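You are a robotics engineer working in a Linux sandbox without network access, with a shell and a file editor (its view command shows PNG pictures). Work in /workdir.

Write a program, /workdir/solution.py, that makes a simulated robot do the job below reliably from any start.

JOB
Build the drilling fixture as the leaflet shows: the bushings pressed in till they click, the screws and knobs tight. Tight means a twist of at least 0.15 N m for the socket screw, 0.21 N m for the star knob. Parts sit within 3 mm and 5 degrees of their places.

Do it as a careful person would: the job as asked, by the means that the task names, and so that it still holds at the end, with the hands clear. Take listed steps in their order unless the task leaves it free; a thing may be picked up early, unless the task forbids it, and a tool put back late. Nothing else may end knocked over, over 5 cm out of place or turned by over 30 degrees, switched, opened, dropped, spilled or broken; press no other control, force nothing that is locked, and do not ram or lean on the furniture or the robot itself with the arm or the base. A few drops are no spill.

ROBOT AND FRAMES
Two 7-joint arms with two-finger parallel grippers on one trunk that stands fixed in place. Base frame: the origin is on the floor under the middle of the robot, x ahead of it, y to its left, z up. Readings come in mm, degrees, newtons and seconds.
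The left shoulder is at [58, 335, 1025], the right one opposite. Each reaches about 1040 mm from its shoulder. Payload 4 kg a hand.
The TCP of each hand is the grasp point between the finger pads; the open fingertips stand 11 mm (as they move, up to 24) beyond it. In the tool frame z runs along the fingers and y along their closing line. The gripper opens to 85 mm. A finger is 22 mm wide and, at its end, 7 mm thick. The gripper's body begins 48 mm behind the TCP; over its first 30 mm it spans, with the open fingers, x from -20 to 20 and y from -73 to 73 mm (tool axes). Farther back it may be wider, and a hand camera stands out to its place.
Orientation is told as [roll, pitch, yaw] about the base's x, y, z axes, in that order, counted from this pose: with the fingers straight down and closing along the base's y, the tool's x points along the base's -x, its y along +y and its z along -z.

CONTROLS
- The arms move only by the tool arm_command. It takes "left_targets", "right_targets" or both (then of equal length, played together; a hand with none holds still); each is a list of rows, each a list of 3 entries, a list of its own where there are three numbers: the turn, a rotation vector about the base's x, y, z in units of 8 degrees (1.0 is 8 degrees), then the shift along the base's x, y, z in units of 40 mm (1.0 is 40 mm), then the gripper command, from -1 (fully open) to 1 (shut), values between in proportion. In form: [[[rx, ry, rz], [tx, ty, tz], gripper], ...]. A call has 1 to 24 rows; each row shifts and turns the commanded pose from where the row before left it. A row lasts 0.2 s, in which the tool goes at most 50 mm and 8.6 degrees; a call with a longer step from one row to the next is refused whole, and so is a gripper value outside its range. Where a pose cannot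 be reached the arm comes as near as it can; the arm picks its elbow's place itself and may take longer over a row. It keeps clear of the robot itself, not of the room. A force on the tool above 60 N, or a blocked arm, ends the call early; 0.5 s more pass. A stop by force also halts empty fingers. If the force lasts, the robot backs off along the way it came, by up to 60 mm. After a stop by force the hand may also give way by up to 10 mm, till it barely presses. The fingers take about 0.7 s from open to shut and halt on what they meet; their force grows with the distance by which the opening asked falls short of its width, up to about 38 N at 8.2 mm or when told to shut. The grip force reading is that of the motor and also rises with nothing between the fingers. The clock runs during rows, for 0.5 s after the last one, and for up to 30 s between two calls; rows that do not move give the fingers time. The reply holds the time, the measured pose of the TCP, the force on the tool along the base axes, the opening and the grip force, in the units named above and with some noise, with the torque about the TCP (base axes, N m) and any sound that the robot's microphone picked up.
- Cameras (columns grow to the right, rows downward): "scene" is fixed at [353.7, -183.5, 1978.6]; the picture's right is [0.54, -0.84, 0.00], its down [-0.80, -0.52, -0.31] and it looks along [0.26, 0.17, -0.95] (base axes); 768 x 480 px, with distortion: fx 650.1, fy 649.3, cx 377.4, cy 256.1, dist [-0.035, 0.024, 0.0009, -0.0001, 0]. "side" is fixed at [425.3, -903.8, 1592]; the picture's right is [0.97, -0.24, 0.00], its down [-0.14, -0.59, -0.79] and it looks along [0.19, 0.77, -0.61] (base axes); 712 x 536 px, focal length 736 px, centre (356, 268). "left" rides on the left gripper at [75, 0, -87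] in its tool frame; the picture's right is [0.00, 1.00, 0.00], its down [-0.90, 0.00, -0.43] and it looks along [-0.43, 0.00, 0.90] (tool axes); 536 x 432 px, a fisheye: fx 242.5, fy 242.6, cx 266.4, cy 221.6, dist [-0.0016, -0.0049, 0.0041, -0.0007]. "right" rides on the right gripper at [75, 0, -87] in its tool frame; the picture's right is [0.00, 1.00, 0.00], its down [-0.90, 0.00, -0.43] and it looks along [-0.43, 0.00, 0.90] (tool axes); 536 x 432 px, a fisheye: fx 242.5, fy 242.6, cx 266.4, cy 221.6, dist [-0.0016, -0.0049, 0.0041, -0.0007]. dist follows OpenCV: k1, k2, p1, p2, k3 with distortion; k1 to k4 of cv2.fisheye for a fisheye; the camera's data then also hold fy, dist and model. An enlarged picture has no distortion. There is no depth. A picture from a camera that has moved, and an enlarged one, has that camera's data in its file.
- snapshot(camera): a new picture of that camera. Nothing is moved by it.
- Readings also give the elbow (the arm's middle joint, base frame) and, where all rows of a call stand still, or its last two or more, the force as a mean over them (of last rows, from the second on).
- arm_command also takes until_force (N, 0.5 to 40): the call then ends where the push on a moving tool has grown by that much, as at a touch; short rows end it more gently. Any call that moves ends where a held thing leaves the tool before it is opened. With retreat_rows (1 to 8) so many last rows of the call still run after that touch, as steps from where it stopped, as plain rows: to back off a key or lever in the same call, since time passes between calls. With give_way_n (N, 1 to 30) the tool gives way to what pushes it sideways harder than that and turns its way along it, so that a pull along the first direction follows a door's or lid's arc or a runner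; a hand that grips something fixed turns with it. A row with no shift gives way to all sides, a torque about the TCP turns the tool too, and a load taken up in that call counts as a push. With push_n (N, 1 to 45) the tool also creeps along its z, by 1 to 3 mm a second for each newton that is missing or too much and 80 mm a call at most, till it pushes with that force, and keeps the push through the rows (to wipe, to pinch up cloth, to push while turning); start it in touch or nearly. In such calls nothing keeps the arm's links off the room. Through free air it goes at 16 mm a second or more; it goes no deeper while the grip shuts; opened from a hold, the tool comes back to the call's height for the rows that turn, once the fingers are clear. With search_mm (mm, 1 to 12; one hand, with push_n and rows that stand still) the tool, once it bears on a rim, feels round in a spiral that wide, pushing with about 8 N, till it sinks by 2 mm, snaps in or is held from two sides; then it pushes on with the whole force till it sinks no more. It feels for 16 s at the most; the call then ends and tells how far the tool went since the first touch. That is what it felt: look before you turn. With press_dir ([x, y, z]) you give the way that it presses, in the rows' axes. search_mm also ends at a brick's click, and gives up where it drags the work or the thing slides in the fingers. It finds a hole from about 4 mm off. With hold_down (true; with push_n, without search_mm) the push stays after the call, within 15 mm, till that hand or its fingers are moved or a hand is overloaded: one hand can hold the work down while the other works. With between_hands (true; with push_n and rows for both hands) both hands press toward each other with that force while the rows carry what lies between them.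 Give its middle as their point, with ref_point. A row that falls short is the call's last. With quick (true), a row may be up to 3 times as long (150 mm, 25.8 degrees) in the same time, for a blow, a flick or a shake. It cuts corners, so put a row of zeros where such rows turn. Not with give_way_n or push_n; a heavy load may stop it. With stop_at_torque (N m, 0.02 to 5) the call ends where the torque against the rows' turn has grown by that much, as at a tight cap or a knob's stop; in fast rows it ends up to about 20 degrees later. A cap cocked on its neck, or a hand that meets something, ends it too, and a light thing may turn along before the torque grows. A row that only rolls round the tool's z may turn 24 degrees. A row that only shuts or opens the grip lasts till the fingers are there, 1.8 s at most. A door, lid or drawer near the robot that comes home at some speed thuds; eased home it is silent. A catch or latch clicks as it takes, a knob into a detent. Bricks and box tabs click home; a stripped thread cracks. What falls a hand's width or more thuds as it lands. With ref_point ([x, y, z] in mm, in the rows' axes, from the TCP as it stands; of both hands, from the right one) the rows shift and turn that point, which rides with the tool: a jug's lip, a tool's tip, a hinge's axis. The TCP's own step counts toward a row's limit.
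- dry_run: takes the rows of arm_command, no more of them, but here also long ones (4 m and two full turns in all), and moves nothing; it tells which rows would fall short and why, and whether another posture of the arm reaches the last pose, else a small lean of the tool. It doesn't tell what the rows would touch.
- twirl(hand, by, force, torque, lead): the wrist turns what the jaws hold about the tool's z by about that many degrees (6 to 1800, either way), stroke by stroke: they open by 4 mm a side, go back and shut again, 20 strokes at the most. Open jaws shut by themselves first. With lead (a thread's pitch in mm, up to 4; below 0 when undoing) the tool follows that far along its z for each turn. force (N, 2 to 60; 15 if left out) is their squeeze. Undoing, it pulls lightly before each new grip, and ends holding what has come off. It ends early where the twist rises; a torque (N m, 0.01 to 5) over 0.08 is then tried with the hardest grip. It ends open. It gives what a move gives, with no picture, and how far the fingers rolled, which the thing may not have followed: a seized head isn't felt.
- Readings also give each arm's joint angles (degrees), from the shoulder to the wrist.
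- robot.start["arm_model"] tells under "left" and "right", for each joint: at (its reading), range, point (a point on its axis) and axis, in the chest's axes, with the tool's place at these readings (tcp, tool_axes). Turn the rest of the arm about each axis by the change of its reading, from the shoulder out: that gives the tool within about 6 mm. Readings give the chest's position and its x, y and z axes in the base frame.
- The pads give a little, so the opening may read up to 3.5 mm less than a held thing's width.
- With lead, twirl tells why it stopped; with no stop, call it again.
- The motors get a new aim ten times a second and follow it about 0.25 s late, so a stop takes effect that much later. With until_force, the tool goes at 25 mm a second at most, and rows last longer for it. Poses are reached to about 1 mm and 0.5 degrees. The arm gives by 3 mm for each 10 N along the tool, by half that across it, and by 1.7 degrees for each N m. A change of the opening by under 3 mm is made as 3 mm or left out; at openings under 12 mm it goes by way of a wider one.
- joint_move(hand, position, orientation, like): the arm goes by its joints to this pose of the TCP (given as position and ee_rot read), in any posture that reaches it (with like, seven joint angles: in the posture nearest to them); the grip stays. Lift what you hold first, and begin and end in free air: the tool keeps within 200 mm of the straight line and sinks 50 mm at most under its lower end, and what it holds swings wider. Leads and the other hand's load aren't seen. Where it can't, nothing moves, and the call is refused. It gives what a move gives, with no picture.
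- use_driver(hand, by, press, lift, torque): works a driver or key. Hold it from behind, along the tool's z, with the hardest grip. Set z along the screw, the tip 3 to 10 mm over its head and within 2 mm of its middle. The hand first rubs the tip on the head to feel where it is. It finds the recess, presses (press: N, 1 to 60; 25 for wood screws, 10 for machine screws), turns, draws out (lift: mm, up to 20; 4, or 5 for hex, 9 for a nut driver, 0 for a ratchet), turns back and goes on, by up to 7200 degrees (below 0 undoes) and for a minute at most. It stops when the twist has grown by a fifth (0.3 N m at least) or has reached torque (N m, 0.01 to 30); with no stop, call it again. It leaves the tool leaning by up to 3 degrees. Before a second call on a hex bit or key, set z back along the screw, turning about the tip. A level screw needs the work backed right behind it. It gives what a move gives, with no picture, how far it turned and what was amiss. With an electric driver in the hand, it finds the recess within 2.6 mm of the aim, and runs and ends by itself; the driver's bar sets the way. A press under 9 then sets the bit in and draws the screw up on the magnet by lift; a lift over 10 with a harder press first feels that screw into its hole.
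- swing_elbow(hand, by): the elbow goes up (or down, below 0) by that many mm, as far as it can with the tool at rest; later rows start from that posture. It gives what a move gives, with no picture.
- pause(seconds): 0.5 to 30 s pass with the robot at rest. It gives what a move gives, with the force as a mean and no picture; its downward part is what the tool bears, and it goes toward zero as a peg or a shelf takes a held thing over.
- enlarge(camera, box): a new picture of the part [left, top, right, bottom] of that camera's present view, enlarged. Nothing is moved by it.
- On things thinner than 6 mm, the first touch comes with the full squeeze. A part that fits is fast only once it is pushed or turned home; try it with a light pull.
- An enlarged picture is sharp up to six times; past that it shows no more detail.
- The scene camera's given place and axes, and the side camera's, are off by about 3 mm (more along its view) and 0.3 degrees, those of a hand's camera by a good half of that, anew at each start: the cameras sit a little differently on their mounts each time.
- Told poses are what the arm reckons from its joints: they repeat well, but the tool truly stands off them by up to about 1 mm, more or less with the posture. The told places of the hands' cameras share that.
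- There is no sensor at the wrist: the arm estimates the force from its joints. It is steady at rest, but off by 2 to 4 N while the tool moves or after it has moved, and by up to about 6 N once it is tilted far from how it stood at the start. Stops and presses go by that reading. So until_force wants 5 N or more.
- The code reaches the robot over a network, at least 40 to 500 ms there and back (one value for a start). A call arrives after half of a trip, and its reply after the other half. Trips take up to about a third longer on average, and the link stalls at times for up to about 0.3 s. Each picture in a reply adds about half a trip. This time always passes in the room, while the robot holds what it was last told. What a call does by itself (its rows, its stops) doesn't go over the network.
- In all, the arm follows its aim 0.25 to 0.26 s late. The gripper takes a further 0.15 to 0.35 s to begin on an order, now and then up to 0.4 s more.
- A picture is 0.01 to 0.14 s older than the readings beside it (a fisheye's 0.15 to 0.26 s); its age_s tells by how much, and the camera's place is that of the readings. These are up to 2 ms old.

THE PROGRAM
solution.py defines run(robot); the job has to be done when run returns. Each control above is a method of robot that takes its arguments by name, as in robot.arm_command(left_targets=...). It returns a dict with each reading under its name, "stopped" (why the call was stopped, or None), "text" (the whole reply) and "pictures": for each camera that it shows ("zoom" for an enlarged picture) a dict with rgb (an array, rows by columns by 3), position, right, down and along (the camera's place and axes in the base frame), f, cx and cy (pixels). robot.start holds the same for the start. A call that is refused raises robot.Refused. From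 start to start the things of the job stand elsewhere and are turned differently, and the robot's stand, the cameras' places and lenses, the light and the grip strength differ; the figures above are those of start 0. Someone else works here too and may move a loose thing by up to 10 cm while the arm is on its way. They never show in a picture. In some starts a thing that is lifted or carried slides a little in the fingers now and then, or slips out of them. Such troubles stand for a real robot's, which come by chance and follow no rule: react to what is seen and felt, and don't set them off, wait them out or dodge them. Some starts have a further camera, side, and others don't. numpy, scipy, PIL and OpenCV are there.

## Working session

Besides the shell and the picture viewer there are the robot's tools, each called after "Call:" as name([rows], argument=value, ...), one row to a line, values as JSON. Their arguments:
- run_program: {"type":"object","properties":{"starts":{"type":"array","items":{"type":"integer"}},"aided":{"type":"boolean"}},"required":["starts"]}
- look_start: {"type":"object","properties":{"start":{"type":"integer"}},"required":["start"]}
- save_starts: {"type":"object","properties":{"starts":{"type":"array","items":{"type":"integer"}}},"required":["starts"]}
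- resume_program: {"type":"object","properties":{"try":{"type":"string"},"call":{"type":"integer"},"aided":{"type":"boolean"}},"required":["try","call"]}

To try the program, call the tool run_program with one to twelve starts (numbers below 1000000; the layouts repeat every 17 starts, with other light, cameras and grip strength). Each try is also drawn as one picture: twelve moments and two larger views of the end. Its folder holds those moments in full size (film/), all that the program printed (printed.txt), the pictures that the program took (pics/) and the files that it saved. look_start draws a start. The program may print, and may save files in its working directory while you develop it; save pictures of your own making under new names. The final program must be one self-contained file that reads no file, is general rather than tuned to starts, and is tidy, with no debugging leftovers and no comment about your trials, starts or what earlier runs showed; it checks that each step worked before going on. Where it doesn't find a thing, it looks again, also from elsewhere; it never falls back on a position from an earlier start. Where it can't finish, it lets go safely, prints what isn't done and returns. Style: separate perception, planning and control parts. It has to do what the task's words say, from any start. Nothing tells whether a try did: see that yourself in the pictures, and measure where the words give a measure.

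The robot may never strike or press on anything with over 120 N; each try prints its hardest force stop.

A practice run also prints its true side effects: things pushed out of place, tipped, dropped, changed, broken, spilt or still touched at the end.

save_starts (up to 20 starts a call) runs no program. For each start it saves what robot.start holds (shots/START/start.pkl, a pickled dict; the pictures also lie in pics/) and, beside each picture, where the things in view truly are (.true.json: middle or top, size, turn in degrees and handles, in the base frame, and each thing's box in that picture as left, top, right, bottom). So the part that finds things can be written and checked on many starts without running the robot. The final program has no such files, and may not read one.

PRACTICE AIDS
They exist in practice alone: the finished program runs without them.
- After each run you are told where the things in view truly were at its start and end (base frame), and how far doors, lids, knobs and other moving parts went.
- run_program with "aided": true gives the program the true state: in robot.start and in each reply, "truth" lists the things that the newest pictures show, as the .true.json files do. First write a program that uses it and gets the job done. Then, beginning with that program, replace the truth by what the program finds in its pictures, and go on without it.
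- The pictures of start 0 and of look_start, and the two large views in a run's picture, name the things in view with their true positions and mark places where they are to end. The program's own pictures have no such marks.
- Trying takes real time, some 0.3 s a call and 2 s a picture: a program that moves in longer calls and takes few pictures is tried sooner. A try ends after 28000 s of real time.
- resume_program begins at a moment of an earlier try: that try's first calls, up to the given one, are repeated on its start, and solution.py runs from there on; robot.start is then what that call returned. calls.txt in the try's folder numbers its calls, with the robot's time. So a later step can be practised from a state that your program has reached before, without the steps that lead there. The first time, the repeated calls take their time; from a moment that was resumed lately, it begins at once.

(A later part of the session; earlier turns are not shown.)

```bash
cd /workdir && cat src/g_job.py
```

```text
class Job:
    def __init__(self, robot):
        self.rig, self.world = Rig(robot), World()
        self.lookout = Lookout(self.rig, self.world)
        self.parts = {}
        self.finished = set()
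        self.base_home = None

    @property
    def base(self):
        return self.world.the(BASE).pose

    def build(self):
        self.lookout.get_bearings()
        self.complete(BRIDGE_SEAT)
        for seat in SCREW_SEATS:
            self.persist(partial(self.mount, seat, []), 7)
        self.persist(self.draw_base_near, 6)
        for seat in SEATS[1:]:
            self.complete(seat)

    def complete(self, seat):
        """Mounts a part and presses or turns it home."""
        tried = []
        fasten = self.tighten if seat.kind in THREADS else self.press
        self.persist(lambda: self.mount(seat, tried) and (seat.rest == 0 or fasten(seat)), 8)

    def persist(self, step, attempts=3):
        """Repeats a step until it tells that it is done; the last of so many setbacks is passed on."""
        for _ in range(attempts + 8):
            try:
                if step():
                    return
            except Setback as setback:
                print(f"Setback: {setback}.")
                attempts -= 1
                self.let_go()
                if attempts == 0:
                    raise
                with suppress(Setback):
                    self.lookout.review_base()
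        raise Setback("a step leads nowhere")

    def let_go(self):
        """Lays down what the hands hold and takes them off the work."""
        for hand in self.rig.hands:
            if hand.load is not None and hand.holds_something():
                with suppress(Setback):
                    hand.partner.retire(self.world)
                with suppress(Setback):
                    self.lay_down(hand, plan_put_aside(hand.arm, hand.load, hand.grasp, hand.origin, self.world))
            self.world.forget(hand.load)
            hand.load = None
            with suppress(Setback):
                if hand.holds_something():
                    hand.set_opening(hand.gap + 9)
                if hand_room(hand.pose, max(hand.gap, 0), self.world) < 25:
                    hand.rise()

    def mount(self, seat, tried):
        """Takes a part to its seat or, failing that, to a better place; tells whether it is seated."""
        if seat in self.parts:
            return True
        self.lookout.review()
        if not self.world.loose(seat.kind):
            self.lookout.search(seat.kind)

        def claim(thing):
            x, y, _ = apply(inverse(self.base), thing.middle)
            return abs(x) < 75 and abs(y) < 120, y * seat.place[1]

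        thing = max(self.world.loose(seat.kind), key=claim)
        hand, transfer = self.fetch(thing, seat.pose(self.base, seat.release), tried)
        if transfer.fitting:
            self.insert(hand, seat, transfer.put)
        else:
            self.lay_down(hand, transfer.put)
        return transfer.fitting

    def fetch(self, thing, goal, tried, keep_free=()):
        """Measures a part, plans its next transfer and picks it up."""
        arm = plan_transfer(thing, goal, self.world, self.rig.arms, keep_free, tried).arm
        self.lookout.clear_view()
        self.lookout.measure(thing, self.rig.hand_of(arm) if arm else self.lookout.nearest_hand(thing.middle))
        transfer = plan_transfer(thing, goal, self.world, self.rig.arms, keep_free, tried)
        if transfer.arm is None:
            if not thing.kind.small and not keep_free:
                self.persist(self.draw_base_near)
            self.push(thing, free_runs(thing, self.world))
            raise Setback(f"the fingers cannot get at the {thing.kind.name}")
        hand, grasp = self.rig.hand_of(transfer.arm), transfer.grasp
        tried.append(transfer.pick)
        hand.partner.retire(self.world)
        hand.set_opening(grasp.opening)
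        hand.travel(shifted(transfer.pick, HOVER * UP), self.world)
        thing.pose = self.lookout.confirm(thing, hand) @ transfer.pick @ inverse(grasp.tool)
        self.take_hold(hand, thing.pose @ grasp.tool, apply(thing.pose, thing.kind.shape.corners)[:, 2].max())
        if not (0.5 * grasp.width if transfer.fitting else 5) < hand.gap < grasp.opening - 1:
            raise Setback(f"the fingers missed the {thing.kind.name}")
        hand.load, hand.grasp, hand.origin = thing, replace(grasp, tool=inverse(thing.pose) @ hand.pose), thing.pose
        hand.rise()
        tried.append(transfer.put)
        return hand, transfer

    @staticmethod
    def reach_down(hand, tool, top):
        """Lowers the open fingers past the top of a thing to a pose."""
        tips = apply(tool, [(x, 0, tip_reach(hand.gap)) for x in (-11, 11)])
        above = shifted(tool, np.clip(top + 3 - tips[:, 2].min(), 0, HOVER) * UP)
        if hand.creep(above, 5):
            hand.trim(above, apply(above, 20 * UP))
            hand.creep(tool)
        if pose_gap(hand.pose, tool)[0] > 2.5:
            raise Setback("the fingers met something on their way down")

    def take_hold(self, hand, tool, top):
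        self.reach_down(hand, tool, top)
        hand.set_opening(0)

    def lay_down(self, hand, tool):
        if tool is None:
            raise Setback("there is no room to lay a part down")
        thing = hand.load
        hand.travel(shifted(tool, HOVER * UP), self.world)
        if hand.creep(shifted(tool, 15 * UP), 5):
            hand.creep(shifted(tool, -1.2 * UP))
        hand.set_opening(hand.gap + 9)
        thing.pose = self.world.without(thing).settle(thing.kind, thing.pose)
        hand.rise()

    def insert(self, hand, seat, tool):
        """Brings the held part over its seat, lines it up under the eyes of both hands and lets it in."""
        thing, lookout = hand.load, self.lookout
        hand.travel(shifted(tool, (seat.entry + 18 - seat.release) * UP), self.world)
        lookout.post_watcher(hand, seat.pose(self.base, seat.entry)[:3, 3])
        for aside in (0 * EX, 0 * EX, *(0.9 * bearing(azimuth, 90) for azimuth in (0, 180, 90, 270))):
            base = lookout.base_seen_by(hand)
            agreed = base @ inverse(lookout.base_seen_by(hand.partner))
            self.line_up(hand, seat, shifted(base, aside), agreed)
            hand.creep(shifted(hand.pose, (seat.pose(base, seat.release) - thing.pose)[2, 3] * UP), 1.5, 11)
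            height = (thing.pose - seat.pose(base))[2, 3]
            if height < max(seat.release + 2, seat.entry - 5 if seat.kind.small else 0):
                break
            hand.rise(seat.entry + 6 - height)
        else:
            raise Setback(f"the {seat.name} does not go in")
        hand.set_opening(hand.gap + 9)
        hand.rise(30)
        thing.pose = shifted(thing.pose, (min(seat.rest, height) - height) * UP)
        thing.built_in, self.parts[seat] = True, thing
        self.check_seated(seat, lookout.pair_of_views(thing, hand, agreed), base)
        if seat.rest == 0:
            self.finished.add(seat)

    def check_seated(self, seat, views, base):
        """The pose over its seat of a mounted part; one that is not there counts as loose again."""
        thing = self.parts[seat]
        over = self.lookout.seated(seat, thing, views, base)
        if over is None:
            over = self.lookout.inspect(seat, thing)
        if over is None:
            self.world.forget(self.parts.pop(seat))
            self.finished.discard(seat)
            raise Setback(f"the {seat.name} is not in its seat")
        thing.pose = seat.pose(self.base) @ over
        return over

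    def line_up(self, hand, seat, base, agreed):
        """Moves the held part until both cameras show it just over its seat."""
        thing = hand.load
        ends = np.outer((1, -1), EY * (0 if seat.kind.small else 90)) + thing.kind.shape.corners[:, 2].min() * UP
        for weight in (1, 0.7, 0.5, 0.4, 0.3, 0.2, 0.2):
            self.lookout.measure_load(hand, agreed, weight)
            wanted = upright_like(thing.pose, seat.pose(base, seat.entry + 4), seat.kind)
            miss = apply(thing.pose, ends) - apply(wanted, ends)
            if np.linalg.norm(miss * (1, 1, 0.4), axis=1).max() < 0.65 and pose_gap(thing.pose, wanted)[1] < 1.5:
                return
            tool = wanted @ hand.grasp.tool
            lowest = shifted(tool, (seat.release - seat.entry - 2) * UP)
            if hand_room(lowest, hand.gap, self.world.without(thing)) < -1 or hand.falls_short([tool, lowest]):
                raise Setback(f"the {seat.name} sits badly in the fingers")
            hand.glide(shifted(tool, max(miss[:, 2].min() - 3, 0) * UP), 8)
            hand.trim(tool, apply(wanted, ends))
        raise Setback(f"the {seat.name} does not keep still in the fingers")

    def draw_base_near(self):
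        """Slides the base to where the upright hands reach all of it, after clearing the way."""
        self.lookout.review()
        if self.base_home is None:
            self.base_home = self.base
        return self.slide_base(plan_work_place(self.world, self.rig.arms), 12)

    def put_base_back(self, tolerances):
        self.lookout.review()
        return self.slide_base(self.base_home, next(tolerances))

    def slide_base(self, goal, tolerance):
        """Moves a part out of the base's way or else the base by its bridge; tells whether it was there."""
        if mismatch(BASE, self.base, goal) < tolerance:
            return True
        swept = [Thing(BASE, pose) for pose in line(self.base, goal, 50)]
        for thing in [t for kind in PARTS for t in self.world.loose(kind)]:
            if room(apply(thing.pose, thing.kind.shape.points), World(swept)) < 8:
                hand, transfer = self.fetch(thing, None, [], swept)
                self.lay_down(hand, transfer.put)
                return False
        bridge = self.parts.get(BRIDGE_SEAT)
        if bridge is None:
            self.push(self.world.the(BASE), [(goal - self.base)[0, 3] * self.base[:3, 0]])
            return True
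        transfer = plan_slide(bridge, goal @ inverse(self.base), self.world, self.rig.arms)
        if transfer.arm is None:
            raise Setback("the fingers cannot get at the bridge")
        hand = self.rig.hand_of(transfer.arm)
        hand.set_opening(transfer.grasp.opening)
        hand.travel(shifted(transfer.pick, HOVER * UP), self.world)
        self.take_hold(hand, transfer.pick, bridge.pose[2, 3] + 26)
        start = hand.pose
        lag = 3.2 * unit((goal - self.base)[:3, 3])
        hand.creep(shifted(goal @ inverse(self.base) @ start, lag), 5, 22)
        self.world.move_base(levelled(hand.pose @ inverse(start) @ self.base))
        hand.set_opening(transfer.grasp.opening + 4)
        hand.rise()
        return False

    def push(self, thing, shifts):
        """Pushes a thing with shut fingers by the first of some shifts for which there is room."""
        plans = ((shift, plan_push(thing, shift, self.world, self.rig.arms)) for shift in shifts)
        shift, plan = next(((shift, plan) for shift, plan in plans if plan), (None, None))
        if plan is None:
            raise Setback(f"the {thing.kind.name} cannot be pushed along")
        arm, start, end = plan
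        hand = self.rig.hand_of(arm)
        hand.partner.retire(self.world)
        hand.set_opening(0)
        hand.travel(shifted(start, HOVER * UP), self.world)
        if hand.creep(start, 4):
            hand.creep(end, 4, 20)
            thing.pose = shifted(thing.pose, shift + (hand.pose - end)[:3, 3] * (1, 1, 0))
            hand.glide(shifted(hand.pose, -4 * unit(shift)))
        hand.rise()

    def hover_over(self, seat, opening):
        """Brings a hand upright over a seated part; gives the hand, the seat as it sees it and the part's pose over that."""
        thing = self.parts[seat]
        hand = self.lookout.nearest_hand(thing.middle)
        above = hand.arm.aimed(seat.pose(self.base, seat.kind.shape.top + 58)[:3, 3], -UP, 0)
        hand.partner.retire(self.world)
        hand.set_opening(opening)
        hand.travel(above, self.world)
        base = self.lookout.base_seen_by(hand)
        self.lookout.note_base(base)
        over = self.check_seated(seat, [hand.camera.look_at(thing)], base)
        hand.travel(above, self.world)
        return hand, seat.pose(base), over

    def press(self, seat):
        """Presses a bushing till it clicks, or the pin till it is down; tells whether it is home."""
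        hand, home, over = self.hover_over(seat, 0)
        height = over[2, 3]
        if seat.kind is PIN and height < 0.8:
            self.finished.add(seat)
        if height < 2.2 and seat in self.finished:
            return True
        top = apply(home, (height + seat.kind.shape.top) * UP)
        touching = hand.arm.aimed(top + tip_reach(0) * UP, -UP, 0)
        hand.glide(shifted(touching, 5 * UP), 10)
        clicks = self.rig.clicks
        hand.creep(shifted(touching, -(height + 5) * UP), 1.5)
        for force in (25, 45, 45):
            if self.rig.clicks == clicks:
                hand.follow([hand.pose] * 10, push_n=force)
        for _ in range(4):
            if self.rig.clicks == clicks and hand.reading("contact_force")[2] < 53:
                hand.follow([shifted(hand.pose, -1.2 * UP)] * 3)
        hand.rise()
        if self.rig.clicks > clicks or seat.kind is PIN:
            self.finished.add(seat)
        if seat not in self.finished:
            raise Setback(f"the {seat.name} has not clicked")
        return False

    def tighten(self, seat):
        """Turns a screw or a knob down its thread; tells whether it is down and has borne its twist."""
        thread = THREADS[seat.kind]
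        hand, home, over = self.hover_over(seat, seat.kind.shape.size[0] + 12)
        height, lean = over[2, 3], home[:3, :2] @ over[:2, 3]
        if height < 2.5 and seat in self.finished:
            return True
        self.finished.discard(seat)
        grip = min(height, seat.rest) + seat.kind.shape.top - thread.depth + tip_reach(thread.width)
        tools = [home @ pose_of(grip * UP, turn(spin * UP) @ levelled(over)[:3, :3] @ FINGERS_DOWN)
                 for spin in range(0, 360, 60)]
        tool = min(tools, key=lambda t: abs(hand.arm.twist(t)) - 100 * (t[:3, 1] @ lean) ** 2)
        hand.glide(shifted(tool, 25 * UP))
        self.reach_down(hand, tool, home[2, 3] + height + seat.kind.shape.top)
        run = 0
        while run < height + 1.2 * thread.pitch:
            rolled, resists = hand.twirl(by=900, force=30, lead=thread.pitch, torque=0.33)
            run = np.inf if resists else run + rolled / 360 * thread.pitch
            upright = turned(hand.pose, swing(hand.pose[:3, 2], -UP))[:3, :3]
            hand.creep(pose_of(tool[:3, 3] - min(run, np.clip(height, 0, seat.rest)) * UP, upright))
        if seat.kind is SCREW:
            hand.twirl(by=200, force=60, torque=0.4)
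        twists = [0, 0]
        while len(twists) < 13 and twists[-2] < thread.tight + 0.03:
            twists = sorted(twists + [hand.twist_borne(6 if seat.kind is SCREW else 3)])
        hand.rise()
        self.lookout.review_base()
        if twists[-2] < thread.tight:
            raise Setback(f"the {seat.name} bears only {twists[-2]:.2f} N m")
        print(f"The {seat.name} bears {twists[-2]:.2f} N m.")
        self.finished.add(seat)
        return False

    def finish(self):
        """Puts the base back, takes the hands clear and looks the fixture over."""
        if self.base_home is not None:
            try:
                self.persist(partial(self.put_base_back, itertools.count(2.0)))
            except Setback:
                print("Not done: the base is not back in its place.")
        for seat, thing in list(self.parts.items()):
            with suppress(Setback):
                self.lookout.clear_view()
                self.check_seated(seat, [self.rig.overhead.look_at(thing)], self.base)
        with suppress(Setback):
            self.lookout.clear_view()
        undone = [seat.name for seat in SEATS if seat not in self.finished]
        print(f"Not done: {', '.join(undone)}." if undone else "The drilling fixture is built.")


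def run(robot):
    job = Job(robot)
    try:
        job.build()
    except Setback as setback:
        print(f"Giving up: {setback}.")
        job.let_go()
    job.finish()
```

```bash
cd /workdir && cat src/a_geometry.py src/b_parts.py
```

```text
"""Builds the drilling fixture: bridge, screws, bushings, fence, knobs, stop pin.

Lengths are in mm and angles in degrees. A pose is a 4 x 4 matrix in the base frame.
The file has five parts: geometry, perception, planning, control and the job itself.
"""
import itertools
from contextlib import suppress
from dataclasses import dataclass, replace
from functools import lru_cache, partial

import cv2
import numpy as np
from scipy.optimize import least_squares
from scipy.spatial import ConvexHull, cKDTree
from scipy.spatial.transform import Rotation
from scipy.stats import qmc

# ======================================================================================
# Geometry: poses and the shapes of the parts
# ======================================================================================

EX, EY, UP = np.eye(3)


def unit(v):
    v = np.asarray(v, float)
    return v / np.maximum(np.linalg.norm(v, axis=-1, keepdims=True), 1e-12)


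def length(v):
    return float(np.linalg.norm(v))


def turn(vector):
    """Rotation matrix of a rotation vector."""
    return cv2.Rodrigues(np.radians(np.asarray(vector, float)))[0]


def turn_vector(matrix):
    return Rotation.from_matrix(matrix).as_rotvec(degrees=True)


def angle_between(a, b):
    return np.degrees(np.arccos(np.clip(np.sum(unit(a) * unit(b), axis=-1), -1, 1)))


def signed_angle(a, b, axis):
    return np.degrees(np.arctan2(np.sum(np.cross(a, b) * axis, axis=-1), np.sum(a * b, axis=-1)))


def swing(a, b):
    """The shortest rotation that takes direction a to direction b."""
    axis = np.cross(a, b)
    if length(axis) < 1e-9:
        axis = np.cross(a, EX if abs(a[0]) < 0.9 else EY)
    return turn(unit(axis) * angle_between(a, b))


def pose_of(position=(0, 0, 0), rotation=None):
    pose = np.eye(4)
    pose[:3, 3] = position
    if rotation is not None:
        pose[:3, :3] = rotation
    return pose


def inverse(pose):
    return pose_of(-pose[:3, :3].T @ pose[:3, 3], pose[:3, :3].T)


def apply(pose, points):
    return np.asarray(points, float) @ pose[:3, :3].T + pose[:3, 3]


def shifted(pose, shift):
    return pose_of(pose[:3, 3] + shift, pose[:3, :3])


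def turned(pose, rotation, pivot=None):
    """The pose after a rotation, given in base axes, about a pivot (its own origin if None)."""
    pivot = pose[:3, 3] if pivot is None else pivot
    return pose_of(pivot + rotation @ (pose[:3, 3] - pivot), rotation @ pose[:3, :3])


def levelled(pose):
    return turned(pose, swing(pose[:3, 2], UP))


def pose_gap(a, b):
    """Distance and angle between two poses."""
    return length(a[:3, 3] - b[:3, 3]), length(turn_vector(a[:3, :3] @ b[:3, :3].T))


def blend(start, goal, share):
    """The pose that lies a share of the way from one pose to another."""
    vector = turn_vector(goal[:3, :3] @ start[:3, :3].T)
    return shifted(turned(start, turn(share * vector)), share * (goal - start)[:3, 3])


def line(start, goal, pace, swing_pace=6.0):
    """Evenly spaced poses on the straight way to a goal, without the start."""
    distance, angle = pose_gap(start, goal)
    count = int(max(distance / pace, angle / swing_pace)) + 1
    return [blend(start, goal, share) for share in np.arange(1, count + 1) / count]


def ramp(value, zero, one):
    """Rises from 0 to 1 as the value goes from one bound to the other."""
    return np.clip((value - zero) / (one - zero), 0, 1)


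def circle(count):
    angles = np.arange(count) * 2 * np.pi / count
    return np.stack([np.cos(angles), np.sin(angles)], axis=1)


class Solid:
    """An outline swept along z, scaled from level to level and possibly slanting toward x."""

    def __init__(self, outline, levels, at=(0, 0), tinted=True, slant=0.0):
        self.rings = np.array([np.c_[outline * scale + at + (slant * z, 0), np.full(len(outline), z)]
                               for z, scale in levels])
        self.corners = self.rings.reshape(-1, 3)
        coarse = self.rings[:, ::max(1, len(outline) // 12)].reshape(-1, 3)
        self.planes = np.unique(ConvexHull(coarse).equations.round(5), axis=0)
        self.middle = self.corners.mean(axis=0)
        self.radius = np.linalg.norm(self.corners - self.middle, axis=1).max()
        self.bounds = self.corners.min(axis=0), self.corners.max(axis=0)
        self.tinted = tinted

    def edges(self):
        """Rows of start, end and the normals of the two faces that meet at an edge."""
        here, after = self.rings, np.roll(self.rings, -1, axis=1)
        sides = unit(np.cross(after[1:] - here[:-1], here[1:] - after[:-1]))
        cap = np.broadcast_to(UP, here[:1].shape)
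        around = [here, after, np.concatenate([-cap, sides]), np.concatenate([sides, cap])]
        upward = [here[:-1], here[1:], sides, np.roll(sides, 1, axis=1)]
        return np.concatenate([np.stack(e, axis=2).reshape(-1, 4, 3) for e in (around, upward)])

    def skin(self, spacing):
        """Points all over the surface."""
        low, high = self.bounds
        grid = np.stack(np.meshgrid(*(np.linspace(a, b, int(np.ceil((b - a) / spacing)) + 1)
                                      for a, b in zip(low, high))), axis=-1).reshape(-1, 3)
        depth = -self.distance(grid)
        return grid[(depth > -0.3 * spacing) & (depth < 0.5 * spacing)]

    def distance(self, points):
        """A lower bound of the distance of points from the solid; negative inside."""
        return (points @ self.planes[:, :3].T + self.planes[:, 3]).max(axis=-1)

    def entry(self, starts, ends, shrink=0.0):
        """How far along each segment (0 to 1) it enters the solid; inf where it misses."""
        a = starts @ self.planes[:, :3].T + self.planes[:, 3] + shrink
        b = ends @ self.planes[:, :3].T + self.planes[:, 3] + shrink
        crossing = a / np.where(np.abs(a - b) < 1e-9, 1e-9, a - b)
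        enter = np.where((a > 0) & (b <= 0), crossing, 0).max(axis=-1)
        leave = np.where((a <= 0) & (b > 0), crossing, 1).min(axis=-1)
        return np.where(((a > 0) & (b > 0)).any(axis=-1) | (enter >= leave), np.inf, enter)


def box(x, y, z, tinted=True, slant=0.0):
    outline = np.array([[x[0], y[0]], [x[1], y[0]], [x[1], y[1]], [x[0], y[1]]], float)
    return Solid(outline, [(z[0], 1), (z[1], 1)], tinted=tinted, slant=slant)


def lathe(levels, at=(0, 0), tinted=True):
    return Solid(circle(48), levels, at, tinted)


class Shape:
    """Solids and round holes (x, y, z, radius, facing up or down), with points on their edges."""

    def __init__(self, solids, holes=(), spacing=1.5):
        self.solids = solids
        self.holes = holes
        self.corners = np.concatenate([s.corners for s in solids])
        self.size, self.top = np.ptp(self.corners, axis=0), self.corners[:, 2].max()
        self.middle = self.corners.min(axis=0) + self.size / 2
        self.radius = np.linalg.norm(self.corners - self.middle, axis=1).max()
        edges = [s.edges() for s in solids]
        owner = [np.full(len(e), i) for i, e in enumerate(edges)]
        for x, y, z, radius, facing in holes:
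            out = np.c_[circle(20), np.zeros(20)]
            rim, step = out * radius + (x, y, z), 0.1 * np.cross(UP, out)
            edges.append(np.stack([rim - step, rim + step, out * 0 + facing * UP, -out], axis=1))
            owner.append(np.full(len(rim), -1))
        edges, owner = np.concatenate(edges), np.concatenate(owner)
        spans = edges[:, 1] - edges[:, 0]
        counts = np.diff(np.round(np.cumsum(np.linalg.norm(spans, axis=1)) / spacing), prepend=0).astype(int)
        counts[owner < 0] = 1
        index = np.repeat(np.arange(len(edges)), counts)
        along = np.concatenate([(np.arange(n) + 0.5) / n for n in counts if n])
        self.points = edges[index, 0] + along[:, None] * spans[index]
        self.tangents = unit(spans[index])
        self.faces = edges[index, 2:]
        self.owner = owner[index]
        self.sharp = angle_between(self.faces[:, 0], self.faces[:, 1]) > 40
        self.tinted = np.array([s.tinted for s in solids] + [True])[self.owner]

    def hides(self, points, eye, owner=None, shrink=0.15):
        """Which points (own frame) are hidden from the eye by a solid other than their own."""
        hidden = np.zeros(len(points), bool)
        rays = unit(points - eye)
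        for i, solid in enumerate(self.solids):
            near = np.linalg.norm(np.cross(rays, solid.middle - eye), axis=1) < solid.radius - shrink
            if owner is not None:
                near &= owner != i
            if near.any():
                hidden[near] |= np.isfinite(solid.entry(points[near], eye, shrink))
        return hidden

    def visible_edges(self, eye):
        """Indices of the edge points seen from the eye, and which of them lie on a contour."""
        facing = np.einsum("nfk,nk->nf", self.faces, eye - self.points) > 0
        contour = np.where(self.owner < 0, facing[:, 0], facing[:, 0] != facing[:, 1])
        index = np.flatnonzero(contour | (facing.all(axis=1) & self.sharp))
        index = index[~self.hides(self.points[index], eye, self.owner[index])]
        return index, contour[index]


@dataclass(frozen=True)
class Colour:
    """Ranges of hue (degrees) and saturation, and the least brightness."""
    hue: tuple
    saturation: tuple
    brightness: float


BLACK = Colour((-180, 180), (0, 1), 0)
PALE_WOOD = Colour((20, 100), (0.0, 0.42), 0.55)
BROWN = Colour((0, 35), (0.17, 0.7), 0.15)


@dataclass(eq=False)
class Kind:
    """What is known of a sort of thing before it is seen."""
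    name: str
    shape: Shape
    colour: Colour = None
    symmetry: int = 360     # the smallest turn about its z that leaves it alike; 0 if it is round
    tilts: tuple = (0,)     # angles between its z and the vertical at which it can lie
    balance: float = 0.0    # z of its centre of mass

    @property
    def small(self):
        return self.shape.radius < 40


@dataclass(eq=False)
class Thing:
    kind: Kind
    pose: np.ndarray
    built_in: bool = False

    @property
    def middle(self):
        return apply(self.pose, self.kind.shape.middle)


def mismatch(kind, a, b):
    """The farthest that a point of a thing moves from one pose to another."""
    return np.linalg.norm(apply(a, kind.shape.corners) - apply(b, kind.shape.corners), axis=1).max()


def through(holes, top, bottom=0):
    return [(x, y, z, r, facing) for x, y, r in holes for z, facing in ((top, 1), (bottom, -1))]


def peg(radius, height, shank_radius, shank_length, bore=0):
    """A head on a shank, with the origin under the head."""
    head = lathe([(0, radius), (height - 0.9, radius), (height, radius - 0.9)])
    shank = lathe([(-shank_length, shank_radius - 1.1), (1.1 - shank_length, shank_radius),
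                   (0, shank_radius)], tinted=not bore)
    return Shape([head, shank], through([(0, 0, bore)], height, -shank_length) if bore else (), 1.0)


def bushing(name, colour, radius, bore):
    return Kind(name, peg(radius, 11, radius - 3.5, 13, bore), colour, 0, (0, 90, 74, 180), 2)


def knob_shape():
    star = circle(72) * (16.56 + 1.44 * np.cos(np.arange(72) * np.pi / 6))[:, None]
    shape = Shape([Solid(star, [(11, 0.9), (12.9, 1), (23.35, 1), (25, 0.92)]),
                   lathe([(0, 10.3), (11, 10.3)])], [(0, 0, 0, 4, -1)], 1.0)
    shape.sharp &= shape.owner != 0
    return shape


def base_shape():
    solids = [box((-75, 75), (-120, 120), (0, 18))]
    holes = [(-56, y, 18, 4.1, 1) for y in (-45, 0, 45)]
    for side in (1, -1):
        solids += [box((-36, -4), (90 * side - 22, 90 * side + 22), (18, 40), False),
                   lathe([(40, 3), (46.8, 3), (48, 1.8)], (-14, 101 * side), False),
                   lathe([(18, 3.9), (55, 3.9), (56, 2.9)], (50, 70 * side), False)]
        holes.append((-20, 80 * side, 40, 4, 1))
    shape = Shape(solids, holes, 3.0)
    shape.sharp &= np.isin(shape.owner, (0, 1, 4))
    return shape


def board_shape():
    """The parts board with its rack, two rests and the hex key in its stand."""
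    solids = [box((-170, 170), (-350, 350), (-9, 0)),
              box((-132, 128), (-220, -170), (0, 22), False),
              box((-63, -53), (160, 278), (0, 7), False),
              box((53, 63), (160, 278), (0, 7), False),
              box((20, 70), (-310, -260), (0, 50), False),
              box((42, 48), (-288, -282), (50, 100), False),
              box((7, 83), (-295, -275), (100, 120), False)]
    rack = ((-105, 8), (-58, 9.5), (-10, 6.5), (32, 4.5), (70, 4.5), (108, 4.5))
    return Shape(solids, [(x, -195, 22, r, 1) for x, r in rack], 5.0)


BENCH = Kind("bench", Shape([box((-230, 450), (-700, 650), (-40, 0))], spacing=500))
BOARD = Kind("parts board", board_shape(), BROWN)
LEAFLET = Kind("leaflet", Shape([box((0, 3), (-210, 210), (2, 264), slant=0.53)], spacing=6),
               Colour((-180, 180), (0, 0.25), 0.35))
BASE = Kind("base", base_shape(), PALE_WOOD)
BRIDGE = Kind("bridge", Shape([box((-16, 16), (-112, 112), (0, 14))], through(
    [(6, 101, 3.05), (0, 80, 4.3), (0, 38, 6.05), (0, 0, 7.55), (0, -38, 9.05), (0, -80, 4.3),
     (6, -101, 3.05)], 14), 3.0), Colour((186, 228), (0.3, 1), 0.25), balance=7)
FENCE = Kind("fence", Shape([box((-14, 14), (-120, 120), (0, 22))],
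                            through([(0, 70, 4.5), (0, -70, 4.5)], 22), 3.0), BROWN, 180, balance=11)
SCREW = Kind("socket screw", peg(6.5, 8, 4, 25.5), BLACK, 0, (83, 180), -5)
PIN = Kind("stop pin", peg(7, 18, 4, 13), Colour((32, 58), (0.5, 1), 0.2), 0, (0, 90, 180), 6)
KNOB = Kind("star knob", knob_shape(), Colour((11, 35), (0.6, 1), 0.42), 60, (0, 90, 65, 180), 15)
RED = bushing("red bushing", Colour((-15, 10), (0.52, 1), 0.4), 9.5, 3)
YELLOW = bushing("yellow bushing", Colour((44, 64), (0.45, 1), 0.45), 11, 4)
GREEN = bushing("green bushing", Colour((105, 160), (0.3, 1), 0.18), 12.5, 5)
PARTS = {BRIDGE: 1, FENCE: 1, KNOB: 2, GREEN: 1, RED: 1, YELLOW: 1, PIN: 1, SCREW: 2}


@dataclass(eq=False)
class Seat:
    """Where a part belongs on the base, and three heights of the part over that place."""
    name: str
    kind: Kind
    place: tuple
    entry: float        # it begins to go into its hole or onto its pins
    release: float      # the fingers let go
    rest: float = 0.0   # it may stay this high until it is pressed or turned home

    def pose(self, base, height=0.0):
        return base @ pose_of(self.place + height * UP)


BRIDGE_SEAT = Seat("bridge", BRIDGE, (-20, 0, 40), 8, 0.6)
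SCREW_SEATS = [Seat("left screw", SCREW, (-20, 80, 54), 25.5, 9.5, 8),
               Seat("right screw", SCREW, (-20, -80, 54), 25.5, 9.5, 8)]
BUSHING_SEATS = [Seat(kind.name, kind, (-20, y, 54), 13, 5, 6) for kind, y in ((RED, 38), (YELLOW, 0), (GREEN, -38))]
FENCE_SEAT = Seat("fence", FENCE, (50, 0, 18), 38, 0.8)
KNOB_SEATS = [Seat("left knob", KNOB, (50, 70, 40), 16, 8.5, 8),
              Seat("right knob", KNOB, (50, -70, 40), 16, 8.5, 8)]
PIN_SEAT = Seat("stop pin", PIN, (-56, -45, 18), 13, 5, 6)
SEATS = [BRIDGE_SEAT, *SCREW_SEATS, *BUSHING_SEATS, FENCE_SEAT, *KNOB_SEATS, PIN_SEAT]


@dataclass
class Thread:
    """How the fingers take a screw or a knob to turn it, and the twist in N m at which it is tight."""
    width: float
    depth: float
    tight: float
    pitch: float = 1.25


THREADS = {SCREW: Thread(13, 6.3, 0.15), KNOB: Thread(31.1, 11, 0.21)}


def tip_reach(gap):
    """How far the fingertips stand beyond the TCP at an opening."""
    return float(np.interp(gap, [0, 13, 25, 40, 60, 85], [23.6, 24.2, 23.7, 22.4, 18.8, 11]))


@lru_cache(maxsize=None)
def gripper(gap):
    """The hand in its tool frame at an opening in whole mm; the fingers' solids come first."""
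    tip, half = tip_reach(gap), gap / 2

    def pair(x, y, z):
        return [box((-x, x), sorted(side * np.array(y)), z) for side in (1, -1)]

    return Kind("hand", Shape(pair(11, (half, half + 7), (tip - 38, tip))
                              + pair(7.5, (half, half + 13.5), (tip - 45, tip - 7))
                              + pair(14, (half, half + 33), (tip - 60, tip - 41))
                              + [box((-20, 20), (-73, 73), (-85, -48)),
                                 Solid(circle(12), [(-350, 50), (-85, 44)]),
                                 box((-52, -30), (-17, 17), (-120, -85)),
                                 box((30, 102), (-24, 24), (-130, -95)),
                                 box((85, 102), (-24, 24), (-95, -78))], spacing=50))


class World:
    """The things whose places are known."""

    def __init__(self, things=()):
        self.things = list(things)

    def add(self, kind, pose):
        self.things.append(Thing(kind, pose))
        return self.things[-1]

    def forget(self, thing):
        self.things = [t for t in self.things if t is not thing]

    def loose(self, kind):
        return [t for t in self.things if t.kind is kind and not t.built_in]

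    def the(self, kind):
        return next(t for t in self.things if t.kind is kind)

    def without(self, *things):
        return World(t for t in self.things if t not in things)

    def move_base(self, pose):
        """Takes note of a new place of the base and of all that is built onto it."""
        base = self.the(BASE)
        change = pose @ inverse(base.pose)
        for thing in self.things:
            if thing.built_in or thing is base:
                thing.pose = change @ thing.pose

    def cast(self, starts, ends):
        """How far along each segment (0 to 1, or inf) a thing is met, and that thing's index."""
        starts = np.broadcast_to(starts, ends.shape)
        nearest, met = np.full(len(ends), np.inf), np.full(len(ends), -1)
        for index, thing in enumerate(self.things):
            a, b = apply(inverse(thing.pose), starts), apply(inverse(thing.pose), ends)
            rays = unit(b - a)
            for solid in thing.kind.shape.solids:
                near = np.flatnonzero(np.linalg.norm(np.cross(rays, solid.middle - a), axis=1) < solid.radius)
                entry = solid.entry(a[near], b[near])
                closer = entry < nearest[near]
                nearest[near[closer]], met[near[closer]] = entry[closer], index
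        return nearest, met

    def height_under(self, points):
        """The height of the topmost surface at each point's x and y."""
        level = self.the(BENCH).pose[2, 3]
        ends = np.c_[points[:, :2], np.full(len(points), level)]
        return level + 90 * (1 - np.minimum(self.cast(ends + 90 * UP, ends)[0], 1))

    def hole_under(self, point):
        """The height of the topmost hole right under or over a point, if there is one."""
        rims = [apply(t.pose, hole[:3]) for t in self.things if not t.kind.small
                for hole in t.kind.shape.holes]
        return max((rim[2] for rim in rims if length((rim - point)[:2]) < 9), default=None)

    def settle(self, kind, pose):
        """The pose after the thing has sunk onto what is under it and tipped lengthwise to rest."""
        shape, centre = kind.shape, apply(pose, kind.balance * UP)
        upright = pose[2, 2] > 0.9
        rim = self.hole_under(pose[:3, 3]) if kind.small and upright else None
        if rim is not None:
            return shifted(pose, (rim - pose[2, 3]) * UP)
        along = unit(pose[:3, 1 if abs(pose[2, 2]) > 0.9 else 2] * (1, 1, 0))
        offsets = apply(pose, shape.points) - centre
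        ahead, above = offsets @ along, offsets[:, 2]
        stations = np.linspace(ahead.min() + 2, ahead.max() - 2, 49)
        keels = [centre + stations[:, None] * along + aside * np.cross(along, UP)
                 for aside in ((0,) if kind.small else (-12, 0, 12))]
        ground = np.max([self.height_under(keel) for keel in keels], axis=0)
        ground[ground > np.median(ground) + 17] = np.median(ground)
        ground = np.interp(ahead, stations, ground)

        def height(tip):
            return (ground - above * np.cos(np.radians(tip)) - ahead * np.sin(np.radians(tip))).max()

        tip = 0.0
        for step in (0.5, -0.5):
            while abs(tip) < 35 and height(tip + step) < height(tip):
                tip += step
        return shifted(turned(pose, turn(np.cross(along, UP) * tip), centre), (height(tip) - centre[2]) * UP)
```

```bash
cd /workdir && W=220 ./L 018_start18 0 12 a; cat runs/018_start18/printed.txt | head; cat exp/rp.py; cat exp/dev_tail.py; cat exp/drops.py
```

```text
[1] DROPS {'fence': 49, 'star knob': 152, 'green bushing': 306, 'yellow bushing': 58, 'socket screw': 34}
[2] . arm_c l 24 [419.6, 375.2, 1051.5] [0.1, 0.2, 112.0] F [-1.0, 1.1, -2.1] g 85.0 q [-11 8 -4 97 0 75 75] 
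[3] . arm_c l 22 [321.0, 601.2, 1078.8] [0.0, -0.3, -133.7] F [-0.5, 1.3, -2.7] g 85.0 q [-29 9 21 91 -3 81 4] 
[4] DRY {'right hand would fall short': 'row 5, 6, 7, 8, 9, 10, 11, 12, 13 (row 5: joint 6, 7 at its end (1 is at the shoulder); short by 10.0 mm and 5.0 degrees; another posture of the arm reaches the last pose)'}
[5] . arm_c r 2 [409.0, -358.5, 1087.0] [0.0, -0.1, -0.1] F [0.0, -0.9, -0.4] g 85.0 q [113 -37 75 95 36 95 142] 
[6] . joint r 0 [409.0, -358.3, 1086.5] [-0.1, -0.1, 0.1] F [-0.5, 0.3, 1.3] g 85.0 q [-60 15 -71 92 15 83 168] 
[7] DRY {'right hand would fall short': 'row 5, 6, 7, 8, 9, 10, 11, 12, 13 (row 5: joint 6, 7 at its end (1 is at the shoulder); short by 10.0 mm and 5.0 degrees; another posture of the arm reaches the last pose)'}
[7] PRINT Giving up: the right hand has no free way.
[7] >> let_go
[8] DRY {'right hand would fall short': 'row 5, 6, 7, 8, 9, 10, 11, 12, 13 (row 5: joint 6, 7 at its end (1 is at the shoulder); short by 10.0 mm and 5.0 degrees; another posture of the arm reaches the last pose)'}
[9] . arm_c r 2 [409.0, -358.3, 1086.5] [-0.1, -0.1, 0.1] F [-0.6, 0.4, 1.4] g 85.0 q [-60 15 -71 92 15 83 168] 
[10] . joint r 0 [409.0, -358.3, 1086.5] [-0.1, -0.1, 0.1] F [-0.7, 0.5, 1.4] g 85.0 q [-60 15 -71 92 15 83 168] 
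[11] DRY {'right hand would fall short': 'row 5, 6, 7, 8, 9, 10, 11, 12, 13 (row 5: joint 6, 7 at its end (1 is at the shoulder); short by 10.0 mm and 5.0 degrees; another posture of the arm reaches the last pose)'}
[11] PRINT Not done: bridge, left screw, right screw, red bushing, yellow bushing, green bushing, fence, left knob, right knob, stop pin.
[11] PRINT real 14 cpu 1 sim 24 MB 127
[7] Giving up: the right hand has no free way.
[11] Not done: bridge, left screw, right screw, red bushing, yellow bushing, green bushing, fence, left knob, right knob, stop pin.
[11] real 14 cpu 1 sim 24 MB 127
"""Replay helpers: R=Run('011_start4'); name,args,res=R[i]; R.show([i,...])"""
exec(open('/workdir/exp/off.py').read())
import os
KINDS={k.name:k for k in list(globals().values()) if isinstance(k,Kind)}
class Run:
    def __init__(s,d):
        s.d='/workdir/runs/'+d; s.rec=pickle.load(open(s.d+'/rec.pkl','rb'))
        ns=[int(l.split()[0]) for l in open(s.d+'/calls.txt') if l.split()[3].startswith('enlarge') and 'refus' not in l]
        fs=sorted(glob.glob(s.d+'/pics/*_zoom.png'),key=lambda f:int(os.path.basename(f).split('_')[0]))
        for l in open(s.d+'/log.txt') if d.startswith('015') else ():
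            if 'REFUSED' in l: k=int(l[1:].split()[0]); ns=[n+(n>=k) for n in ns]
        s.files=dict(zip(ns,fs)); s.arms={n:Arm(n,[0,0,1024.7]) for n in('left','right')}
        if len(ns)!=len(fs): print('pics',len(ns),len(fs))
    def dec(s,x):
        if isinstance(x,tuple) and x and isinstance(x[0],str):
            if x[0]=='view':
                f=f'{s.d}/v{x[1]}.jpg'; rgb=cv2.imread(s.files.get(x[1],f) if not os.path.exists(f) else f)[...,::-1].copy()
                v=View(dict(x[2],rgb=rgb),x[3],x[4],s.dec(x[5]));v.rgb=rgb;v.truth=x[6];v.n=x[1];return v
            if x[0]=='kind': return gripper(x[2]) if x[1]=='hand' else KINDS[x[1]]
            if x[0]=='thing': return Thing(s.dec(x[1]),x[2],x[3])
            if x[0]=='world': return World(s.dec(x[1]))
            if x[0]=='arm': return s.arms[x[1]]
        if isinstance(x,list): return [s.dec(e) for e in x]
        return x
    def __getitem__(s,i):
        name,n,a,r=s.rec[i]; return name,s.dec(a),s.dec(r)
    def tiles(s,i,size=400,k=1.5):
        name,a,r=s[i];kind=a[0]
        if name=='find': views,pose,others=[a[1]],r[0][1] if r else None,a[2].things
        elif name in('credit','agreement'): views,pose,others=a[2],a[1],a[3] if len(a)>3 else ()
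        elif name=='fit': views,pose,others=a[2],r,a[5] if len(a)>5 else ()
        elif name=='refit': views,pose,others=a[2],r[1],a[4] if len(a)>4 else ()
        if pose is None: return [label(cv2.resize(v.rgb,(size,size)),f'#{i}') for v in views]
        return [label(draw(v,[(kind,pose)],others,(apply(pose,kind.shape.middle),kind.shape.radius*(k if kind.small else 1)),size),f'#{i} {name}') for v in views]
    def show(s,ids,cols=3,size=400,k=1.5,out='/workdir/pics/a.png'):
        sheet([t for i in ids for t in s.tiles(i,size,k)],cols,out)
def sheet(T,cols=3,out='/workdir/pics/a.png'):
    cols=min(cols,len(T));T=T+[T[0]*0]*(-len(T)%cols)
    cv2.imwrite(out,np.vstack([np.hstack(T[i:i+cols]) for i in range(0,len(T),cols)])[...,::-1])
def P(p): return '%s t%.1f y%.1f' % (p[:3, 3].round(1), angle_between(p[:3, 2], UP), np.degrees(np.arctan2(p[1, 0], p[0, 0])))


# ---- development wrapper (not part of the final program) ----
import builtins, pickle, time, traceback
np.set_printoptions(precision=2, suppress=True, linewidth=200)
_LOG = open('log.txt', 'w'); _REC = []; _ST = {'n': 0, 't': 0, 'depth': 0, 'truth': {}}
def log(*a): builtins.print('[%d %.0fs]' % (_ST['n'], _ST['t']), *a, file=_LOG, flush=True)
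def print(*a): log('PRINT', *a); builtins.print('[%d]' % _ST['n'], str(' '.join(map(str, a)))[:160])
def _p(p): return '%s t%.1f y%.1f' % (p[:3, 3].round(1), angle_between(p[:3, 2], UP), np.degrees(np.arctan2(p[1, 0], p[0, 0])))
_do = Rig.do
def _do2(self, control, **a):
    _ST['n'] += 1
    try: r = _do(self, control, **a)
    except Setback as e: _ST['n'] -= 1; log('  REFUSED', e); raise
    _ST['t'] = r.get('t', _ST['t'])
    h = a.get('hand') or ('left' if 'left_targets' in a else 'right')
    ex = {k: str(v)[:200] for k, v in r.items() if not k.startswith(('left_', 'right_', 'chest', 'left joints', 'right joints', 'stopped in')) and k not in ('text', 't', 'truth', 'pictures', 'stopped', 'arm_model')}
    if control == 'enlarge': _ST['truth'] = r.get('truth')
    elif control == 'pause': pass
    elif control == 'dry_run':
        if any('fall short' in k for k in r): log('  DRY', ex)
    else:
        o = {k: v for k, v in a.items() if 'targets' not in k and k not in ('hand', 'position', 'orientation', 'like')}
        log('   .', control[:5], h[0], len(a.get(h + '_targets', [])), o or '', r[h + '_position'], r[h + '_ee_rot'], 'F', r[h + '_contact_force'], 'T', r[h + '_torque'], 'g', r[h + '_finger_gap'], 'q', np.round(r[h + '_joint angles']).astype(int), ('STOP ' + str(r['stopped'])[:90]) if r['stopped'] else '', ex or '')
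    return r
Rig.do = _do2
_vi = View.__init__
def _vi2(self, picture, camera, focus, hands=()):
    _vi(self, picture, camera, focus, hands); self.n, self.focus, self.truth = _ST['n'], focus, _ST['truth']
    self.meta = {k: picture[k] for k in ('f', 'cx', 'cy')}
View.__init__ = _vi2
def _enc(x):
    if isinstance(x, View): return ('view', x.n, x.meta, x.camera.copy(), x.focus, _enc(x.hands), x.truth)
    if isinstance(x, Kind): return ('kind', x.name, round(2 * x.shape.solids[0].bounds[0][1]))
    if isinstance(x, Thing): return ('thing', _enc(x.kind), x.pose.copy(), x.built_in)
    if isinstance(x, World): return ('world', _enc(x.things))
    if isinstance(x, Arm): return ('arm', x.name)
    if isinstance(x, Transfer): return None
    if isinstance(x, (list, tuple)): return [_enc(e) for e in x]
    return x
def _wrap(name, show):
    f = globals()[name]
    def g(*a):
        e = _enc(a) if _ST['depth'] == 0 else None
        _ST['depth'] += 1; t = time.process_time()
        try: r = f(*a)
        finally: _ST['depth'] -= 1
        if _ST['depth'] == 0:
            _REC.append((name, _ST['n'], e, _enc(r))); s = show(a, r)
            if s: log('  #%d' % (len(_REC) - 1), name, s, '(%.1fs)' % (time.process_time() - t))
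        return r
    globals()[name] = g
def _d(k, a, b): return 'd%s a%.1f' % (apply(b, k.shape.middle) - apply(a, k.shape.middle), pose_gap(a, b)[1])
_wrap('fit', lambda a, r: a[0].name + ' ' + _p(r) + ' ' + _d(a[0], a[1], r))
_wrap('refit', lambda a, r: '%s %.2f %s %s' % (a[0].name, r[0], _p(r[1]), _d(a[0], a[1], r[1])))
_wrap('credit', lambda a, r: '%s %.2f' % (a[0].name, r))
_wrap('agreement', lambda a, r: '%s %.2f' % (a[0].name, r))
_wrap('find', lambda a, r: '%s %s %s' % (a[0].name, np.array([s for s, _ in r[:3]]), _p(r[0][1])) if r and r[0][0] > .35 else '')
_wrap('plan_transfer', lambda a, r: 'NONE' if r.arm is None else '%s %s c%.1f fit=%d exact=%d w%.1f/%.1f pick %s put %s' % (a[0].kind.name, r.arm.name, r.cost, r.fitting, r.grasp.exact, r.grasp.width, r.grasp.opening, _p(r.pick), _p(r.put)))
_wrap('plan_route', lambda a, r: 'NONE' if r is None else '')
_wrap('solve_mount', lambda a, r: '%s %s base %s' % (r[0][:3, 3], turn_vector(r[0][:3, :3]), _p(r[1])))
def _trace(cls, *names):
    for name in names:
        def g(self, *a, f=getattr(cls, name), name=name):
            log('>>', name, *[getattr(x, 'name', None) or x.kind.name for x in a if isinstance(x, (Seat, Thing, Hand, Kind))])
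            r = f(self, *a)
            if name == 'seated': log('  SEATED', a[0].name, None if r is None else _p(r))
            return r
        setattr(cls, name, g)
_trace(Job, 'mount', 'fetch', 'lay_down', 'insert', 'slide_base', 'press', 'tighten', 'let_go', 'push')
_tb = Hand.twist_borne
def _tb2(self, a): r = _tb(self, a); log('  TWIST %.2f' % r); return r
Hand.twist_borne = _tb2
_STATES = {}
_pe0 = Job.persist
def _pe1(self, step, *a):
    def step2():
        _STATES[_ST['n']] = dict(things=_enc(self.world.things), err=[c.error for c in (self.rig.overhead, *(h.camera for h in self.rig.hands))], opening=[h.opening for h in self.rig.hands],
            parts={SEATS.index(s): self.world.things.index(t) for s, t in self.parts.items()}, finished=[SEATS.index(s) for s in self.finished], home=self.base_home)
        pickle.dump(_STATES, open('states.pkl', 'wb')); log('STATE')
        return step()
    return _pe0(self, step2, *a)
Job.persist = _pe1
_trace(Lookout, 'calibrate', 'review', 'search', 'measure', 'confirm', 'measure_load', 'seated', 'inspect')
_run = run
def run(robot):
    t = time.time()
    try: _run(robot)
    except Exception: print('CRASH'); log(traceback.format_exc()); builtins.print(traceback.format_exc()[-700:])
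    pickle.dump(_REC, open('rec.pkl', 'wb')); print('real %.0f cpu %.0f sim %.0f MB %d' % (time.time() - t, time.process_time(), _ST['t'], __import__('resource').getrusage(0).ru_maxrss / 1000))

# ---- practice only: let go of carried parts now and then, to exercise the recovery ----
_DR = {'left': {}, 'rng': None}
_fo = Hand.follow
def _fo2(self, poses, **o):
    if _DR['rng'] is None:
        g = _DR['rng'] = np.random.default_rng(int(abs(self.rig.overhead.mount[:3, 3]).sum() * 10))
        _DR['left'] = {k: 16 + g.exponential(130) for k in PARTS if g.random() < (.35 if k in (SCREW, RED, YELLOW, GREEN) else .55)}
        log('DROPS', {k.name: round(v) for k, v in _DR['left'].items()})
    k = None if self.load is None else self.load.kind
    if k in _DR['left'] and not o and self.opening == 0:
        for i, (a, b) in enumerate(zip([self.pose] + poses, poses)):
            _DR['left'][k] -= length((a - b)[:3, 3])
            if _DR['left'][k] < 0:
                del _DR['left'][k]; _fo(self, poses[:i + 1])
                for self.opening in (self.gap + 9, 0): self.rig.do('arm_command', **self.rows([self.pose]))
                print('INJECT', k.name, self.load.middle.round())
                return _fo(self, [self.pose])
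    return _fo(self, poses, **o)
Hand.follow = _fo2
```

Call:
save_starts(starts=[100,101,102,103,104,105,106,107,108,109,110,111,112,113,114,115,116,117,118,119])

```text
shots/100: start.pkl, pics/000_scene.true.json, pics/000_right.true.json, pics/000_left.true.json, pics/000_side.true.json
shots/101: start.pkl, pics/000_scene.true.json, pics/000_right.true.json, pics/000_left.true.json, pics/000_side.true.json
shots/102: start.pkl, pics/000_scene.true.json, pics/000_right.true.json, pics/000_left.true.json, pics/000_side.true.json
shots/103: start.pkl, pics/000_scene.true.json, pics/000_right.true.json, pics/000_left.true.json, pics/000_side.true.json
shots/104: start.pkl, pics/000_scene.true.json, pics/000_right.true.json, pics/000_left.true.json, pics/000_side.true.json
shots/105: start.pkl, pics/000_scene.true.json, pics/000_right.true.json, pics/000_left.true.json, pics/000_side.true.json
shots/106: start.pkl, pics/000_scene.true.json, pics/000_right.true.json, pics/000_left.true.json, pics/000_side.true.json
shots/107: start.pkl, pics/000_scene.true.json, pics/000_right.true.json, pics/000_left.true.json, pics/000_side.true.json
shots/108: start.pkl, pics/000_scene.true.json, pics/000_right.true.json, pics/000_left.true.json, pics/000_side.true.json
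shots/109: start.pkl, pics/000_scene.true.json, pics/000_right.true.json, pics/000_left.true.json, pics/000_side.true.json
shots/110: start.pkl, pics/000_scene.true.json, pics/000_right.true.json, pics/000_left.true.json, pics/000_side.true.json
shots/111: start.pkl, pics/000_scene.true.json, pics/000_right.true.json, pics/000_left.true.json, pics/000_side.true.json
shots/112: start.pkl, pics/000_scene.true.json, pics/000_right.true.json, pics/000_left.true.json, pics/000_side.true.json
shots/113: start.pkl, pics/000_scene.true.json, pics/000_right.true.json, pics/000_left.true.json, pics/000_side.true.json
shots/114: start.pkl, pics/000_scene.true.json, pics/000_right.true.json, pics/000_left.true.json, pics/000_side.true.json
shots/115: start.pkl, pics/000_scene.true.json, pics/000_right.true.json, pics/000_left.true.json, pics/000_side.true.json
shots/116: start.pkl, pics/000_scene.true.json, pics/000_right.true.json, pics/000_left.true.json, pics/000_side.true.json
shots/117: start.pkl, pics/000_scene.true.json, pics/000_right.true.json, pics/000_left.true.json, pics/000_side.true.json
shots/118: start.pkl, pics/000_scene.true.json, pics/000_right.true.json, pics/000_left.true.json, pics/000_side.true.json
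shots/119: start.pkl, pics/000_scene.true.json, pics/000_right.true.json, pics/000_left.true.json, pics/000_side.true.json
```

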